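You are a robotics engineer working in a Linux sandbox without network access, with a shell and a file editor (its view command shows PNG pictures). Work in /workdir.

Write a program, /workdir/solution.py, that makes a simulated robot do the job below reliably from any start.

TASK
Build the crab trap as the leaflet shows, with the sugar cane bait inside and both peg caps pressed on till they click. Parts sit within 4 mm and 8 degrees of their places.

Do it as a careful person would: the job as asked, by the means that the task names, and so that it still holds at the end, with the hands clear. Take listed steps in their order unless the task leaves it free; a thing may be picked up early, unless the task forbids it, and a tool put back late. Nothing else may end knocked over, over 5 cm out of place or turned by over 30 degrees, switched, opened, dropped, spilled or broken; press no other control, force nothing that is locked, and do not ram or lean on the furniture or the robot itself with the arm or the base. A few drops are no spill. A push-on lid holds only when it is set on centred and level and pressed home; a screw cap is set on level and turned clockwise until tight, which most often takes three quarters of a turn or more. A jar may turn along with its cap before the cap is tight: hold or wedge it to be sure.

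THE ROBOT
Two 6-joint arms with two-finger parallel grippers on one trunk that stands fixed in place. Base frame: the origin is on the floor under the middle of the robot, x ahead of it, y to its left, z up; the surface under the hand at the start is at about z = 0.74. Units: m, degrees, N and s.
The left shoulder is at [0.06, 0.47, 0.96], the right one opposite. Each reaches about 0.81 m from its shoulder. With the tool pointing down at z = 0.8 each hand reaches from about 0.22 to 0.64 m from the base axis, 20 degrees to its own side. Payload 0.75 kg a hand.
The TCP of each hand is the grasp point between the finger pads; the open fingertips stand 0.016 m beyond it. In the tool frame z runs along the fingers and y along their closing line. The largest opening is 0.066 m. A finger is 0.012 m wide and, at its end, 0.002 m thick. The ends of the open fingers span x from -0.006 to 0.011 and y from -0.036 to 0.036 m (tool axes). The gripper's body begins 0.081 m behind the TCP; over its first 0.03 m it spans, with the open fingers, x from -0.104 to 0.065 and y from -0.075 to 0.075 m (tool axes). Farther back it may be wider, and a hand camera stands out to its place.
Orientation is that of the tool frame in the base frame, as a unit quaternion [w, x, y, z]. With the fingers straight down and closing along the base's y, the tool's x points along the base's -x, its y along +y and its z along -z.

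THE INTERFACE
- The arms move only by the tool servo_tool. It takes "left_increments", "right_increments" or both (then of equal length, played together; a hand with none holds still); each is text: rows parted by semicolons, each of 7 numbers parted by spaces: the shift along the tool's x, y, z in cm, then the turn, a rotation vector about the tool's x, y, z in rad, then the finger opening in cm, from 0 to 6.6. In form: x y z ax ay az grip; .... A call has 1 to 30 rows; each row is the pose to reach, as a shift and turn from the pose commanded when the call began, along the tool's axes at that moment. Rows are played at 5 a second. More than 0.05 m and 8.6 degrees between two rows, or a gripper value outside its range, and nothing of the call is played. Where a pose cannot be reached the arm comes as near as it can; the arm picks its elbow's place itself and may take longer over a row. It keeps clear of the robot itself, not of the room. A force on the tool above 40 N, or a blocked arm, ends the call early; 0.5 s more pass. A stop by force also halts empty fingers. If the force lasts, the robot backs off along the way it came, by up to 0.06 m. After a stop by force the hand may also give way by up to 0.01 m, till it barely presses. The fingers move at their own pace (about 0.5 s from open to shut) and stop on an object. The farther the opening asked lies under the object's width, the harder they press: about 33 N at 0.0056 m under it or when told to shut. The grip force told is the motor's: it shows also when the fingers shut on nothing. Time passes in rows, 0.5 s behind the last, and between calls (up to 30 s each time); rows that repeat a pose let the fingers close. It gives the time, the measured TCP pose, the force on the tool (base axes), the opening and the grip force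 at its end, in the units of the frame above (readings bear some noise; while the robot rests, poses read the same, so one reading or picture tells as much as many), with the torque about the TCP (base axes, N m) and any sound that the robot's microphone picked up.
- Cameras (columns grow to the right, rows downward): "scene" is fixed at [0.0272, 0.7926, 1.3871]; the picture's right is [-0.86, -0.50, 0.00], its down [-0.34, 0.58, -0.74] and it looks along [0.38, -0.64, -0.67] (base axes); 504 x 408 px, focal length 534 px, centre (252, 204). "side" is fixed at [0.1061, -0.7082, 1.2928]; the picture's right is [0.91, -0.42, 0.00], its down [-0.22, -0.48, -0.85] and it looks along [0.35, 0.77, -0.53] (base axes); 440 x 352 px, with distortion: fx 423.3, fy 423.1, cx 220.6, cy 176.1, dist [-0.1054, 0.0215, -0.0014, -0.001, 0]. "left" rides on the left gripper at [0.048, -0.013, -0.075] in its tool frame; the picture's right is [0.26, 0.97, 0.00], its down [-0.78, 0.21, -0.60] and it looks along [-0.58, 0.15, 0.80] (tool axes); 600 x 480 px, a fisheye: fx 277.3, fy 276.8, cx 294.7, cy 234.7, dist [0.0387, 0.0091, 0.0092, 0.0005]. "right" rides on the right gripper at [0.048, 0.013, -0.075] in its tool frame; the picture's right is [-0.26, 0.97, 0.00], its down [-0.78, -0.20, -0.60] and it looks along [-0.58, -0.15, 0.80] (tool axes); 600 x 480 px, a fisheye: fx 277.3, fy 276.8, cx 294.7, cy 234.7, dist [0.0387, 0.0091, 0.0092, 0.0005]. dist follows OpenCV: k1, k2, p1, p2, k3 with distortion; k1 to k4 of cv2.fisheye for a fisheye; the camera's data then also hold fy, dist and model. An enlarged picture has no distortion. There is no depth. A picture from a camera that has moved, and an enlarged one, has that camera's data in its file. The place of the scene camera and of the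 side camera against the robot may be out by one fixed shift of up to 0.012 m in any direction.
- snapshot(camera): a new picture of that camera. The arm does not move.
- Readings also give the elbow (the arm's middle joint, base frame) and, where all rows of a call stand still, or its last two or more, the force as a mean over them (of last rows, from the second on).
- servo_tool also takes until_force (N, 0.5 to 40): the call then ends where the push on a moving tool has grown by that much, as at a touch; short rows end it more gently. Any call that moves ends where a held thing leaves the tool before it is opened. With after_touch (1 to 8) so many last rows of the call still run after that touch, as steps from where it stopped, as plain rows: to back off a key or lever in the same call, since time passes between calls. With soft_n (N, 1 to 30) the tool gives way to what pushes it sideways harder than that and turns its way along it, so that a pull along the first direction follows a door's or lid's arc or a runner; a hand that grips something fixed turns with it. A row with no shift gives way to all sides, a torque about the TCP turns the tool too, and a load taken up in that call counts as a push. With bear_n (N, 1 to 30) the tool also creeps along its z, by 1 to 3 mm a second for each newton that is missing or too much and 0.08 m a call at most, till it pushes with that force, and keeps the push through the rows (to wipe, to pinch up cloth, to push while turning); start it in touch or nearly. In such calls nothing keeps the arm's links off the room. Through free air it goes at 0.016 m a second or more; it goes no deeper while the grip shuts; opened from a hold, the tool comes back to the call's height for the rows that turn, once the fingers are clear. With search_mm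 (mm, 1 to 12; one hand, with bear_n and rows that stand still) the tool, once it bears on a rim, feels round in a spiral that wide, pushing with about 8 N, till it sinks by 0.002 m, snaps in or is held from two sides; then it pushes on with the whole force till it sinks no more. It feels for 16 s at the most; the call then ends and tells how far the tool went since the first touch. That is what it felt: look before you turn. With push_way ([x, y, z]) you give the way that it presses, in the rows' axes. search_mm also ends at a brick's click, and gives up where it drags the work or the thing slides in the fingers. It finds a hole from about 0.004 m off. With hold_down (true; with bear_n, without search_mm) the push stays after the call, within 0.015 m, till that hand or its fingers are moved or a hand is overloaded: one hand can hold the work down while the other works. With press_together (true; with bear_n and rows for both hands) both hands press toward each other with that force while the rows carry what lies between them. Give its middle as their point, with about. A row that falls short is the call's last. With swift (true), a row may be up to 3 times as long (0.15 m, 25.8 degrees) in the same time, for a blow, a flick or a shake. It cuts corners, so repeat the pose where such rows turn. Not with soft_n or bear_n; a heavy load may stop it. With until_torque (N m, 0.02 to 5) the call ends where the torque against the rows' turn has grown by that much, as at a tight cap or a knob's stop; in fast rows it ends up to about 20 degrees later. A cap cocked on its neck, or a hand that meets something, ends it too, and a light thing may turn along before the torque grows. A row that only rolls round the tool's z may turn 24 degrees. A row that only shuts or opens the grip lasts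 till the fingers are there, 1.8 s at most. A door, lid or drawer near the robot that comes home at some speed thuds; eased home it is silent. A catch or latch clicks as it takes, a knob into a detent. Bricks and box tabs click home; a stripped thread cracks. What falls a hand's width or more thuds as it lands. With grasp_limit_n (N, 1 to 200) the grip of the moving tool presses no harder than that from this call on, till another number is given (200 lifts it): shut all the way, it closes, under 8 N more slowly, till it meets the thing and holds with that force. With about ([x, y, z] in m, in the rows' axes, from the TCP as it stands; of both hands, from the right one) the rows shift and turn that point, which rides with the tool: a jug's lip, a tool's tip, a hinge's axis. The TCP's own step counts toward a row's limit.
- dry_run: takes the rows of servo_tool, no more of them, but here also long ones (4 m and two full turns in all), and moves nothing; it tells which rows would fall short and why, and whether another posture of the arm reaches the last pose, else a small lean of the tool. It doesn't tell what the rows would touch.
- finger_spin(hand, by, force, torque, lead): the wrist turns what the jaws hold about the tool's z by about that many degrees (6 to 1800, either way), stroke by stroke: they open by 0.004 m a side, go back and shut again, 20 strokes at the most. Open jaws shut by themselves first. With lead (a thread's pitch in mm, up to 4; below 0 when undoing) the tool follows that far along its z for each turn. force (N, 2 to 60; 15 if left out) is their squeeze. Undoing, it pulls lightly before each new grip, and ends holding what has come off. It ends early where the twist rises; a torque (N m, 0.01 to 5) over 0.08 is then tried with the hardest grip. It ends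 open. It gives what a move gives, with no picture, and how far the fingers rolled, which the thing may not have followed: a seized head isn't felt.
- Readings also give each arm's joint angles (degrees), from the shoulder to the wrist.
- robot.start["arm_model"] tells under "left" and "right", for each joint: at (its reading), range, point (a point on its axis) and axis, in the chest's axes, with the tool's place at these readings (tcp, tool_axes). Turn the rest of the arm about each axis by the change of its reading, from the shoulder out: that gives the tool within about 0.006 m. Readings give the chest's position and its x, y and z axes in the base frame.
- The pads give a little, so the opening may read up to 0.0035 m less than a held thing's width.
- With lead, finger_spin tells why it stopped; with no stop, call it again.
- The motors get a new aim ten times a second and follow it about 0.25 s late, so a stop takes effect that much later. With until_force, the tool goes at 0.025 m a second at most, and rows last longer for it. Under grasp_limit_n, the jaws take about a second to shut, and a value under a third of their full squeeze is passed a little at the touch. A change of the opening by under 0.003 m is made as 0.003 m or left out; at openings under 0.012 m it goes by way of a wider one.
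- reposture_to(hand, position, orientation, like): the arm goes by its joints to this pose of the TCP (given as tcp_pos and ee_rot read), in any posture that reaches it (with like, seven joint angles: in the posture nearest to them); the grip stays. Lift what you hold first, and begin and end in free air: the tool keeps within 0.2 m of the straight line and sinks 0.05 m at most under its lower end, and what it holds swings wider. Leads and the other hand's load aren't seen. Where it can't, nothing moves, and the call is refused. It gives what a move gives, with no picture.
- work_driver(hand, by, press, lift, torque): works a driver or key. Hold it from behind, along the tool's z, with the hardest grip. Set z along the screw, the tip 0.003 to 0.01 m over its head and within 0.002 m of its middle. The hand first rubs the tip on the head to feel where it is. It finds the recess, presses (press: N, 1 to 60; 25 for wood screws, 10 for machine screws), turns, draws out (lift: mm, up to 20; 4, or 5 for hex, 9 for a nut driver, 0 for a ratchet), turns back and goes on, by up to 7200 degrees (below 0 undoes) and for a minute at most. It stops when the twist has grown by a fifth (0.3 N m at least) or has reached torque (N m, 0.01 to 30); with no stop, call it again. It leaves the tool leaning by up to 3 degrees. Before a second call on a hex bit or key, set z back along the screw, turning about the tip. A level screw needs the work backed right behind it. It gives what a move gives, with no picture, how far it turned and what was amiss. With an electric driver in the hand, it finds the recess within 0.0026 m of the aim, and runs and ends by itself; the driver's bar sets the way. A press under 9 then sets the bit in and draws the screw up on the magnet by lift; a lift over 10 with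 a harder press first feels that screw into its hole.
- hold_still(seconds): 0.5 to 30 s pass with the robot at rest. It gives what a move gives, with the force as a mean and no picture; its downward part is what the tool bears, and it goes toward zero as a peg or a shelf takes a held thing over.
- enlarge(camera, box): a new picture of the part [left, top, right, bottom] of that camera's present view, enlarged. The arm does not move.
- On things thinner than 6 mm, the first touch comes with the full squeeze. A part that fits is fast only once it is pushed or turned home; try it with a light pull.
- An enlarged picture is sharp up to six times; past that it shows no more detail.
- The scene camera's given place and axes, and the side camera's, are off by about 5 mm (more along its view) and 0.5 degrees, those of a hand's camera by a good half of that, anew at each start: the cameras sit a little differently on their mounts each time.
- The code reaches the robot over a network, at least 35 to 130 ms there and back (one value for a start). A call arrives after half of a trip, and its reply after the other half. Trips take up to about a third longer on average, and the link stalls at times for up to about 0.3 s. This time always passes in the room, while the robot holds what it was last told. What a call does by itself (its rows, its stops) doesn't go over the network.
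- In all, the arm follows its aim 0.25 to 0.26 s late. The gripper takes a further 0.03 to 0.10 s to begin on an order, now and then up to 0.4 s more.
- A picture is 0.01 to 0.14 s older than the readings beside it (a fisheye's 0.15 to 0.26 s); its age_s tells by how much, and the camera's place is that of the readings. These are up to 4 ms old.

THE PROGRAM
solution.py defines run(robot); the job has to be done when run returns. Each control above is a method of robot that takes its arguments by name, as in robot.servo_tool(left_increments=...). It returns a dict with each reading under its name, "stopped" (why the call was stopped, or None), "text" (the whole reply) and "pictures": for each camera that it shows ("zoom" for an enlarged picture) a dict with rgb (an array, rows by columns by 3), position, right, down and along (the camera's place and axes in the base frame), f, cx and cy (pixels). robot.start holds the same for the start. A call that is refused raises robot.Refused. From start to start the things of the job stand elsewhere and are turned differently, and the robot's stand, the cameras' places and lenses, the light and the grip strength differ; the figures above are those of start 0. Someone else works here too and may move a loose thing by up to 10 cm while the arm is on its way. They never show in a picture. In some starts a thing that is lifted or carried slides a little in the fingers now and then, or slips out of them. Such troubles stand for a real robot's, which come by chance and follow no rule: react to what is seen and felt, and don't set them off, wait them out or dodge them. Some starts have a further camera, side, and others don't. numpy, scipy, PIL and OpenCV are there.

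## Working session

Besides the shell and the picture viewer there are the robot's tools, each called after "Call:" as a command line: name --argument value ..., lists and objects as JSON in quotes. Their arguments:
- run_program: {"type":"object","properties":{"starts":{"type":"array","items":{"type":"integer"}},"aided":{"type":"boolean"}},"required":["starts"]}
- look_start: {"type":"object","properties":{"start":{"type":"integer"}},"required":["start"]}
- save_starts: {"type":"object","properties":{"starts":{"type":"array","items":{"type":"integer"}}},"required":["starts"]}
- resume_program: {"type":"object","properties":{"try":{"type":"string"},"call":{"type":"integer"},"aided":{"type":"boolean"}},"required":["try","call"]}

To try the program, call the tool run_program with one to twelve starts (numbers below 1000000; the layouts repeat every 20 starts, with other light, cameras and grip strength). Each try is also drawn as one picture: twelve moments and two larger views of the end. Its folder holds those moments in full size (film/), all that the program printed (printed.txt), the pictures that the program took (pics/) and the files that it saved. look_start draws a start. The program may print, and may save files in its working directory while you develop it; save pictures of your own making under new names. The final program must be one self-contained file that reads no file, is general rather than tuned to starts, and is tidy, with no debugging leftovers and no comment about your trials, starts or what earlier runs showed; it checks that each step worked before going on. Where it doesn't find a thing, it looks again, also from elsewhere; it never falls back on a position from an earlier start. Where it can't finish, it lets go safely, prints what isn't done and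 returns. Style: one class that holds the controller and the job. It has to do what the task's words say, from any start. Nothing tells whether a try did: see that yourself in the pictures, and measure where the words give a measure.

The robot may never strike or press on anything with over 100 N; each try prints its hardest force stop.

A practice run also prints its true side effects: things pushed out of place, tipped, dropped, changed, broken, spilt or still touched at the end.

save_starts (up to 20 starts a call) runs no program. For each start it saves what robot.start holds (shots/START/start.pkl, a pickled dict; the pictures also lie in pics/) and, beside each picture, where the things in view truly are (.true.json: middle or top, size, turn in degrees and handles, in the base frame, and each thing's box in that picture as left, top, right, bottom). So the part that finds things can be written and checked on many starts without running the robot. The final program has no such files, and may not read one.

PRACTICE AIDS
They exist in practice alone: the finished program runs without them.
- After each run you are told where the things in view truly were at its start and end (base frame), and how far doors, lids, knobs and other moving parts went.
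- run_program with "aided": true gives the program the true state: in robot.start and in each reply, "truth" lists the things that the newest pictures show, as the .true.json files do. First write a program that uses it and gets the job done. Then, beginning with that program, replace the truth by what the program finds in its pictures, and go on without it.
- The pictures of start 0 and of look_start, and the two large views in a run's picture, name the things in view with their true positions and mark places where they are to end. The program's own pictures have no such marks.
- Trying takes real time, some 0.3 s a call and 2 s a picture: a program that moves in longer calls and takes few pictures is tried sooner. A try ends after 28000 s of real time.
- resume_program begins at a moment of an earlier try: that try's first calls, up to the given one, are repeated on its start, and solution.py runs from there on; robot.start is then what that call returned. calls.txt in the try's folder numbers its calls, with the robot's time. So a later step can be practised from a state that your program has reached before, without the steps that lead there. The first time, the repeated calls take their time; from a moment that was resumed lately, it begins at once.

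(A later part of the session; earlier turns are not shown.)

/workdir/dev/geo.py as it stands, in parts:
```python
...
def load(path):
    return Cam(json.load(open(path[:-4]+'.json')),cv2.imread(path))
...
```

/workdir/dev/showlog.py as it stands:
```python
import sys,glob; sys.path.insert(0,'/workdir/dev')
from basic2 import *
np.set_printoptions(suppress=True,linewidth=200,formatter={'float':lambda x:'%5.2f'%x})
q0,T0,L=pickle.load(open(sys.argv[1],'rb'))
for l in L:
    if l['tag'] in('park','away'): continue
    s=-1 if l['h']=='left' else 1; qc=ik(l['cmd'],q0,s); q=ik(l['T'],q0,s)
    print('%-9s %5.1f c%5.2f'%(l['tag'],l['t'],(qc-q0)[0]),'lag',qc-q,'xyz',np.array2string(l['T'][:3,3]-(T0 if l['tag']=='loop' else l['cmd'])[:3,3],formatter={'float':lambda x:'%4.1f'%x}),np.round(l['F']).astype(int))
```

```bash
cd /workdir; python3 dev/showlog.py runs/008_start0/log.pkl | head -90; python3 - <<'E'
import pickle,sys,numpy as np
q0,T0,L=pickle.load(open('runs/008_start0/log.pkl','rb')); l=L[5]; print(l['T'][:3,3].tolist(),l['q'].tolist(),l['text'])
st=pickle.load(open('shots/0/start.pkl','rb')); print({k:v for k,v in st.items() if k.startswith('left')}); print({k:v for k,v in st['pictures']['left'].items() if k!='rgb'})
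E
```

```text
go          3.4 c-0.00 lag [ 0.35 -0.29  0.50 -0.08 -0.78 -0.31] xyz [ 1.8  2.3  0.1] [-7 11 -3]
wait        5.0 c-0.00 lag [ 0.33 -0.28  0.51 -0.08 -0.64 -0.22] xyz [ 2.0  1.8  0.2] [-7 10 -2]
wait        7.6 c-0.00 lag [ 0.29 -0.33  0.68 -0.08 -0.75 -0.26] xyz [ 1.8  1.4  0.6] [-6 10 -3]
wait       12.2 c-0.00 lag [ 0.25 -0.37  0.76 -0.08 -0.64 -0.30] xyz [ 1.9  0.6  0.7] [-5  7 -2]
stair      13.0 c 0.20 lag [ 0.51 -0.15  0.79  0.04 -0.19 -0.03] xyz [ 5.1  0.9  2.7] [-2  5 -1]
stair      13.8 c 0.40 lag [ 0.45  0.03  0.89  0.24 -0.05  0.15] xyz [ 5.7  0.3  4.9] [ 2 -2  3]
stair      14.6 c 0.60 lag [ 0.45  0.02  0.63  0.10 -0.31  0.15] xyz [ 4.2  1.4  3.5] [0 2 1]
stair      15.3 c 0.80 lag [ 0.30  0.38  0.02  0.20  0.14  0.23] xyz [ 3.1  1.4  3.4] [-1  2  1]
stair      16.1 c 1.00 lag [ 0.34  0.34  0.25  0.07  0.07  0.27] xyz [ 3.3  0.8  4.3] [1 1 1]
stair      17.0 c 1.20 lag [ 0.17  0.53  0.09  0.24  0.34  0.10] xyz [ 2.7  0.1  5.0] [-1  2  2]
stair      17.8 c 1.40 lag [ 0.41  0.40  0.35 -0.06 -0.00  0.38] xyz [ 3.6  0.8  5.3] [-2  4  1]
stair      18.6 c 1.60 lag [ 0.06  0.43  0.44  0.25 -0.00  0.03] xyz [ 2.1 -0.6  5.9] [-1  3  1]
stair      19.4 c 1.40 lag [-0.11  0.18  0.27 -0.04 -0.41 -0.15] xyz [-1.1 -0.2  3.0] [-3  5 -1]
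stair      20.4 c 1.20 lag [-0.35  0.01  0.04  0.18 -0.06 -0.39] xyz [-2.1 -1.2  0.3] [ 0 -2  1]
stair      21.2 c 1.00 lag [-0.42 -0.36  0.13 -0.01 -0.55 -0.47] xyz [-3.9 -0.9 -2.4] [-6  7 -2]
stair      22.0 c 0.80 lag [-0.50 -0.40 -0.25  0.14 -0.26 -0.32] xyz [-4.2 -0.7 -4.8] [-3  4 -3]
stair      22.8 c 0.60 lag [-0.51 -0.61 -0.30  0.12 -0.27 -0.44] xyz [-4.5 -0.6 -6.9] [-4  5 -4]
stair      23.6 c 0.40 lag [-0.25 -0.77 -0.27 -0.13 -0.34 -0.32] xyz [-3.4  0.2 -8.2] [-1  1 -3]
stair      24.4 c 0.20 lag [-0.39 -1.05 -0.22  0.08 -0.32 -0.47] xyz [-3.6 -0.4 -10.4] [-2  0 -4]
stair      25.2 c 0.00 lag [-0.33 -0.85 -0.41  0.06 -0.12 -0.52] xyz [-3.2 -0.2 -9.7] [ 2 -4 -3]
stair      26.0 c-0.20 lag [-0.43 -1.00 -0.44  0.03 -0.05 -0.62] xyz [-3.9 -0.9 -11.2] [ 2 -2 -4]
stair      26.8 c-0.40 lag [-0.36 -1.03 -0.37  0.00 -0.20 -0.56] xyz [-3.6 -0.5 -11.2] [ 1 -2 -2]
stair      27.6 c-0.60 lag [-0.22 -1.20 -0.09 -0.19 -0.43 -0.42] xyz [-3.0 -0.5 -11.3] [-1  0 -4]
stair      28.4 c-0.80 lag [-0.19 -1.29 -0.15 -0.23 -0.40 -0.38] xyz [-2.8 -0.4 -12.4] [ 0  0 -4]
stair      29.2 c-1.00 lag [-0.10 -1.27 -0.30 -0.36 -0.29 -0.18] xyz [-2.6 -0.1 -13.1] [ 0 -2 -3]
stair      29.9 c-1.20 lag [-0.24 -1.23 -0.18  0.08 -0.39 -0.33] xyz [-2.3 -0.1 -12.2] [-2  0 -5]
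stair      30.7 c-1.40 lag [-0.24 -1.15 -0.28 -0.14 -0.32 -0.33] xyz [-2.9 -0.5 -12.0] [ 0 -2 -4]
stair      31.5 c-1.60 lag [-0.19 -1.13  0.04 -0.28 -0.53 -0.37] xyz [-2.7 -0.8 -10.2] [-1  2 -5]
stair      32.3 c-1.40 lag [ 0.08 -0.90  0.16 -0.25  0.05 -0.11] xyz [ 0.7 -1.1 -7.3] [ 6 -7  1]
stair      33.1 c-1.20 lag [ 0.26 -0.69  0.37 -0.04 -0.26  0.07] xyz [ 2.2  0.7 -4.3] [1 0 0]
stair      33.9 c-1.00 lag [ 0.26 -0.48  0.59  0.18 -0.42  0.07] xyz [ 2.8  1.1 -1.2] [ 0  0 -2]
stair      34.8 c-0.80 lag [ 0.44 -0.32  0.10 -0.10  0.18  0.14] xyz [ 3.6  1.2 -2.3] [ 6 -9  3]
stair      35.6 c-0.60 lag [ 0.42 -0.14  0.21  0.11  0.16  0.23] xyz [ 4.1  1.3 -0.1] [ 6 -7  2]
stair      36.5 c-0.40 lag [ 0.20  0.15 -0.14  0.33  0.49 -0.00] xyz [ 3.0  0.7  0.7] [ 4 -5  3]
stair      37.3 c-0.20 lag [ 0.22  0.22  0.03  0.04 -0.13  0.14] xyz [ 1.5  1.6  2.2] [-5  9 -1]
stair      38.1 c 0.00 lag [ 0.19  0.35  0.15  0.25  0.23  0.12] xyz [ 2.8  0.5  3.9] [ 4 -4  3]
wait       39.7 c 0.00 lag [ 0.18  0.40  0.00  0.25  0.32  0.10] xyz [ 2.6  0.6  3.6] [ 3 -3  3]
wait       42.3 c 0.00 lag [ 0.16  0.32  0.02  0.16  0.30  0.08] xyz [ 2.2  0.3  3.0] [ 2 -3  3]
app1       44.3 c 0.00 lag [-0.11 -0.95 -0.64 -0.26 -0.28 -0.30] xyz [-3.3  1.4 -11.7] [ 0  1 -4]
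app1       46.3 c-0.00 lag [ 0.19  0.23  0.77  0.00 -0.03  0.34] xyz [ 2.8 -1.1  6.1] [-1  2  0]
app3       48.4 c 0.00 lag [-0.27 -0.45 -1.40 -0.26  0.32 -0.23] xyz [-4.9  1.3 -11.3] [ 0  0 -4]
app3       50.6 c 0.00 lag [ 0.23  0.55  0.29  0.08  0.20  0.27] xyz [ 2.8  0.1  6.5] [ 2 -3  3]
app10      54.3 c 0.00 lag [-0.13 -1.28 -0.13 -0.34 -0.20 -0.20] xyz [-2.4 -0.6 -12.1] [ 3 -3 -3]
app10      57.9 c 0.00 lag [ 0.32  0.41  0.14  0.08  0.18  0.24] xyz [ 3.1  1.0  4.4] [-2  3  0]
app25      64.5 c 0.00 lag [-0.29 -0.90 -0.68 -0.02  0.12 -0.48] xyz [-3.2  0.0 -11.5] [-1  1 -4]
app25      71.2 c 0.00 lag [ 0.35  0.53  0.17  0.08  0.36  0.27] xyz [ 3.7  0.6  5.6] [ 3 -2  3]
dith1.2_8  74.8 c 0.00 lag [ 0.02 -0.09 -0.52 -0.00 -0.04  0.05] xyz [-1.0  1.7 -3.5] [-6  8 -3]
dith1.2_8  78.4 c 0.00 lag [ 0.03 -0.33 -0.65 -0.09  0.25 -0.05] xyz [-0.8  1.1 -6.3] [ 2 -1 -1]
dith1.2_14  83.4 c 0.00 lag [-0.06  0.10 -0.18  0.08 -0.17 -0.13] xyz [-0.9  0.9  0.0] [-8 10 -2]
dith1.2_14  88.1 c 0.00 lag [ 0.09 -0.71 -0.31 -0.17  0.21 -0.21] xyz [ 0.1  0.3 -7.9] [ 5 -8  0]
dith0.8_20  94.1 c 0.00 lag [-0.01 -0.37  0.25 -0.00 -0.20  0.03] xyz [ 0.1 -0.3 -2.0] [ 2 -4  0]
dith0.8_20 100.2 c 0.00 lag [ 0.08  0.02 -0.41 -0.08  0.15  0.00] xyz [-0.2  1.0 -2.0] [-1  2 -2]
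back      101.7 c-0.00 lag [-0.29  0.30  0.30  0.17  0.04 -0.59] xyz [-1.0 -2.0  4.3] [ 3 -6  4]
loop      102.5 c-0.28 lag [-0.18  0.57  0.31  0.16  0.09 -0.34] xyz [ 0.8  0.4  2.4] [ 2 -4  3]
loop      103.3 c-0.18 lag [-0.12  0.75  0.29  0.24  0.17 -0.12] xyz [ 0.8  0.4  1.5] [ 1 -2  3]
loop      104.2 c-0.12 lag [-0.05  0.60  0.09 -0.08 -0.12  0.12] xyz [-1.4  1.1 -2.4] [-2  1  2]
loop      105.0 c-0.05 lag [ 0.06  0.33 -0.21 -0.17 -0.13  0.40] xyz [ 0.0  1.2 -3.9] [-7  9 -3]
loop      105.8 c 0.06 lag [ 0.15 -0.00 -0.13  0.07 -0.27  0.40] xyz [ 1.2  1.0 -2.6] [-5  9 -3]
loop      106.6 c 0.15 lag [ 0.23 -0.35 -0.02  0.23 -0.37  0.07] xyz [ 1.2  0.6 -2.5] [-5  7 -4]
back      108.2 c-0.00 lag [-0.16 -0.83 -0.11 -0.33 -0.52  0.58] xyz [-3.2  0.2 -7.9] [ 0  1 -2]
loop      109.0 c-0.15 lag [-0.14 -0.91 -0.24 -0.42  0.26  0.30] xyz [ 1.1 -1.9 -1.4] [  6 -10   0]
loop      109.8 c-0.14 lag [-0.11 -0.62 -0.46 -0.16  0.76  0.02] xyz [ 1.4 -0.1  1.4] [  8 -12   3]
loop      110.6 c-0.11 lag [-0.09 -0.31 -0.70 -0.00  0.53 -0.26] xyz [-0.4  1.9  1.5] [ 0  0 -1]
loop      111.4 c-0.09 lag [-0.09  0.10 -1.02  0.16  0.27 -0.23] xyz [-0.8  2.1  2.0] [-5  7 -4]
loop      112.2 c-0.09 lag [-0.09  0.39 -0.39  0.24 -0.24 -0.19] xyz [ 0.4 -0.1  5.9] [-7  9 -2]
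loop      113.0 c-0.09 lag [-0.03  0.70  0.03  0.25  0.16 -0.10] xyz [ 2.0 -2.0  5.0] [-2  0  2]
back      114.6 c-0.00 lag [ 0.05 -0.08  0.48  0.24 -0.81 -0.14] xyz [ 0.4  1.6  1.8] [-8 12 -3]
loop      115.4 c 0.05 lag [ 0.13 -0.22  1.00  0.24 -0.54 -0.15] xyz [ 2.2 -1.9  1.5] [0 1 0]
loop      116.2 c 0.13 lag [ 0.24 -0.28  0.84  0.24 -0.15 -0.11] xyz [ 1.3 -0.1 -1.4] [ 3 -4  2]
loop      116.9 c 0.24 lag [ 0.34 -0.39  0.73  0.24  0.06 -0.08] xyz [ 1.0  0.2 -1.5] [ 3 -3  2]
loop      117.7 c 0.34 lag [ 0.36 -0.49  0.30  0.16  0.18 -0.02] xyz [-0.7  0.8 -3.1] [  7 -10   3]
loop      118.5 c 0.36 lag [ 0.33 -0.62  0.05  0.16 -0.40 -0.02] xyz [-1.9  2.2 -2.5] [-4  7 -5]
loop      119.3 c 0.33 lag [ 0.30 -0.79  0.10 -0.09 -0.37 -0.01] xyz [-0.7 -0.9 -1.2] [-2  3 -3]
back      120.1 c-0.00 lag [-0.03 -0.15  0.05  0.08  0.18  0.00] xyz [ 0.5 -0.7 -1.1] [ 2 -2  1]
down      120.9 c-0.00 lag [-0.02 -0.10  0.45  0.08 -0.10  0.01] xyz [ 0.8 -1.0  1.4] [ 5 -7  3]
down      121.7 c-0.00 lag [-0.03 -0.07  0.53  0.08 -0.06  0.00] xyz [ 1.0 -1.4  2.2] [ 4 -5  3]
down      122.5 c-0.00 lag [-0.07 -0.11  0.53  0.08 -0.18 -0.04] xyz [ 0.5 -1.3  1.8] [ 4 -6  3]
down      123.3 c-0.00 lag [-0.01 -0.03  0.61  0.00 -0.25  0.02] xyz [ 0.7 -1.2  2.9] [ 3 -6  3]
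down      124.2 c-0.00 lag [-0.03  0.03  0.73  0.08 -0.36  0.01] xyz [ 0.9 -1.2  4.1] [ 3 -4  3]
down      125.0 c-0.00 lag [-0.04  0.08  0.68  0.09 -0.19 -0.01] xyz [ 1.0 -1.6  4.3] [ 2 -3  4]
down      125.8 c-0.00 lag [-0.03  0.17  0.83  0.09 -0.28  0.00] xyz [ 1.3 -1.8  5.9] [ 1 -2  4]
down      126.6 c-0.00 lag [-0.08  0.17  0.73  0.17 -0.25 -0.17] xyz [ 1.0 -1.7  5.3] [ 1 -2  4]
down      127.4 c-0.00 lag [-0.01  0.14  1.05  0.00 -0.54  0.02] xyz [ 1.2 -1.9  6.7] [ 0 -2  4]
down      128.2 c-0.00 lag [ 0.03  0.18  0.97  0.00 -0.50  0.06] xyz [ 1.4 -1.6  6.7] [ 2 -2  3]
down      129.0 c-0.00 lag [ 0.01  0.28  0.88  0.01 -0.35  0.04] xyz [ 1.4 -1.9  7.1] [ 1 -2  4]
down      129.8 c-0.00 lag [-0.04  0.24  0.78  0.09 -0.45 -0.01] xyz [ 0.9 -1.4  6.2] [ 1 -3  4]
down      130.6 c-0.00 lag [-0.04  0.44  0.15  0.09 -0.02 -0.02] xyz [ 0.3 -0.6  4.7] [ 2 -4  2]
down      131.3 c-0.00 lag [-0.05  0.36  0.64  0.09 -0.28 -0.03] xyz [ 0.9 -1.6  6.6] [ 1 -1  3]
down      132.1 c-0.00 lag [ 0.01  0.11  1.02  0.00 -0.48  0.05] xyz [ 1.6 -2.1  6.3] [ 1 -2  4]
[352.3, 50.6, 979.9] [55.1, 32.7, 57.4, 0.1, 90.1, 35.6] time: 13.0
left_tcp_pos: [0.3523, 0.0506, 0.9799]
left_ee_rot: [-0.002, 0.169, 0.986, 0.0]
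left_force: [-1.5, 4.6, -0.7]
left_ft_torque: [-0.02, -0.1, 0.02]
left_width: 0.0661
left_grip_force: 0.1
left_joint angles: [55.1, 32.7, 0.0, 57.4, 0.1, 90.1, 35.6]
left_elbow: [0.1811, 0.2959, 1.18]
right_tcp_pos: [0.3005, -0.3984, 1.0782]
right_ee_rot: [-0.003, 0.0, 1.0, 0.005]
right_force: [2.2, 1.9, 1.1]
right_ft_torque: [-0.01, -0.06, -0.08]
right_width: 0.0661
right_grip_force: 0.1
right_joint angles: [16.0, -20.2, 0.0, 107.2, 0.7, 93.2, 16.0]
right_elbow: [0.014, -0.4832, 1.262]
left joints allow a turn about the tool's z of: [210.0, -140.0]
chest position: [0.0001, 0.0003, 0.9601]
chest axes: [[1.0, 0.0, 0.0], [0.0, 1.0, 0.0], [0.0, 0.0, 1.0]]
{'left_tcp_pos': [0.3433, 0.0833, 1.0349], 'left_ee_rot': [-0.007, 0.003, 1.0, 0.01], 'left_force': [-0.9, 0.0, -0.1], 'left_ft_torque': [-0.01, -0.02, -0.04], 'left_width': 0.0661, 'left_grip_force': 0.2, 'left_joint angles': [53.8, 26.2, 0.0, 57.7, 0.1, 97.5, 53.4], 'left_elbow': [0.17, 0.3202, 1.203]}
{'position': array([0.2956, 0.0692, 1.1095]), 'right': array([-0.2507,  0.9677,  0.0239]), 'down': array([0.7855, 0.189 , 0.5892]), 'along': array([ 0.5657,  0.1666, -0.8076]), 'f': 277.3, 'cx': 294.7, 'cy': 234.7, 'fy': 276.8, 'dist': array([0.0387, 0.0091, 0.0092, 0.0005]), 'model': 'fisheye', 'age_s': 0.207}
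```

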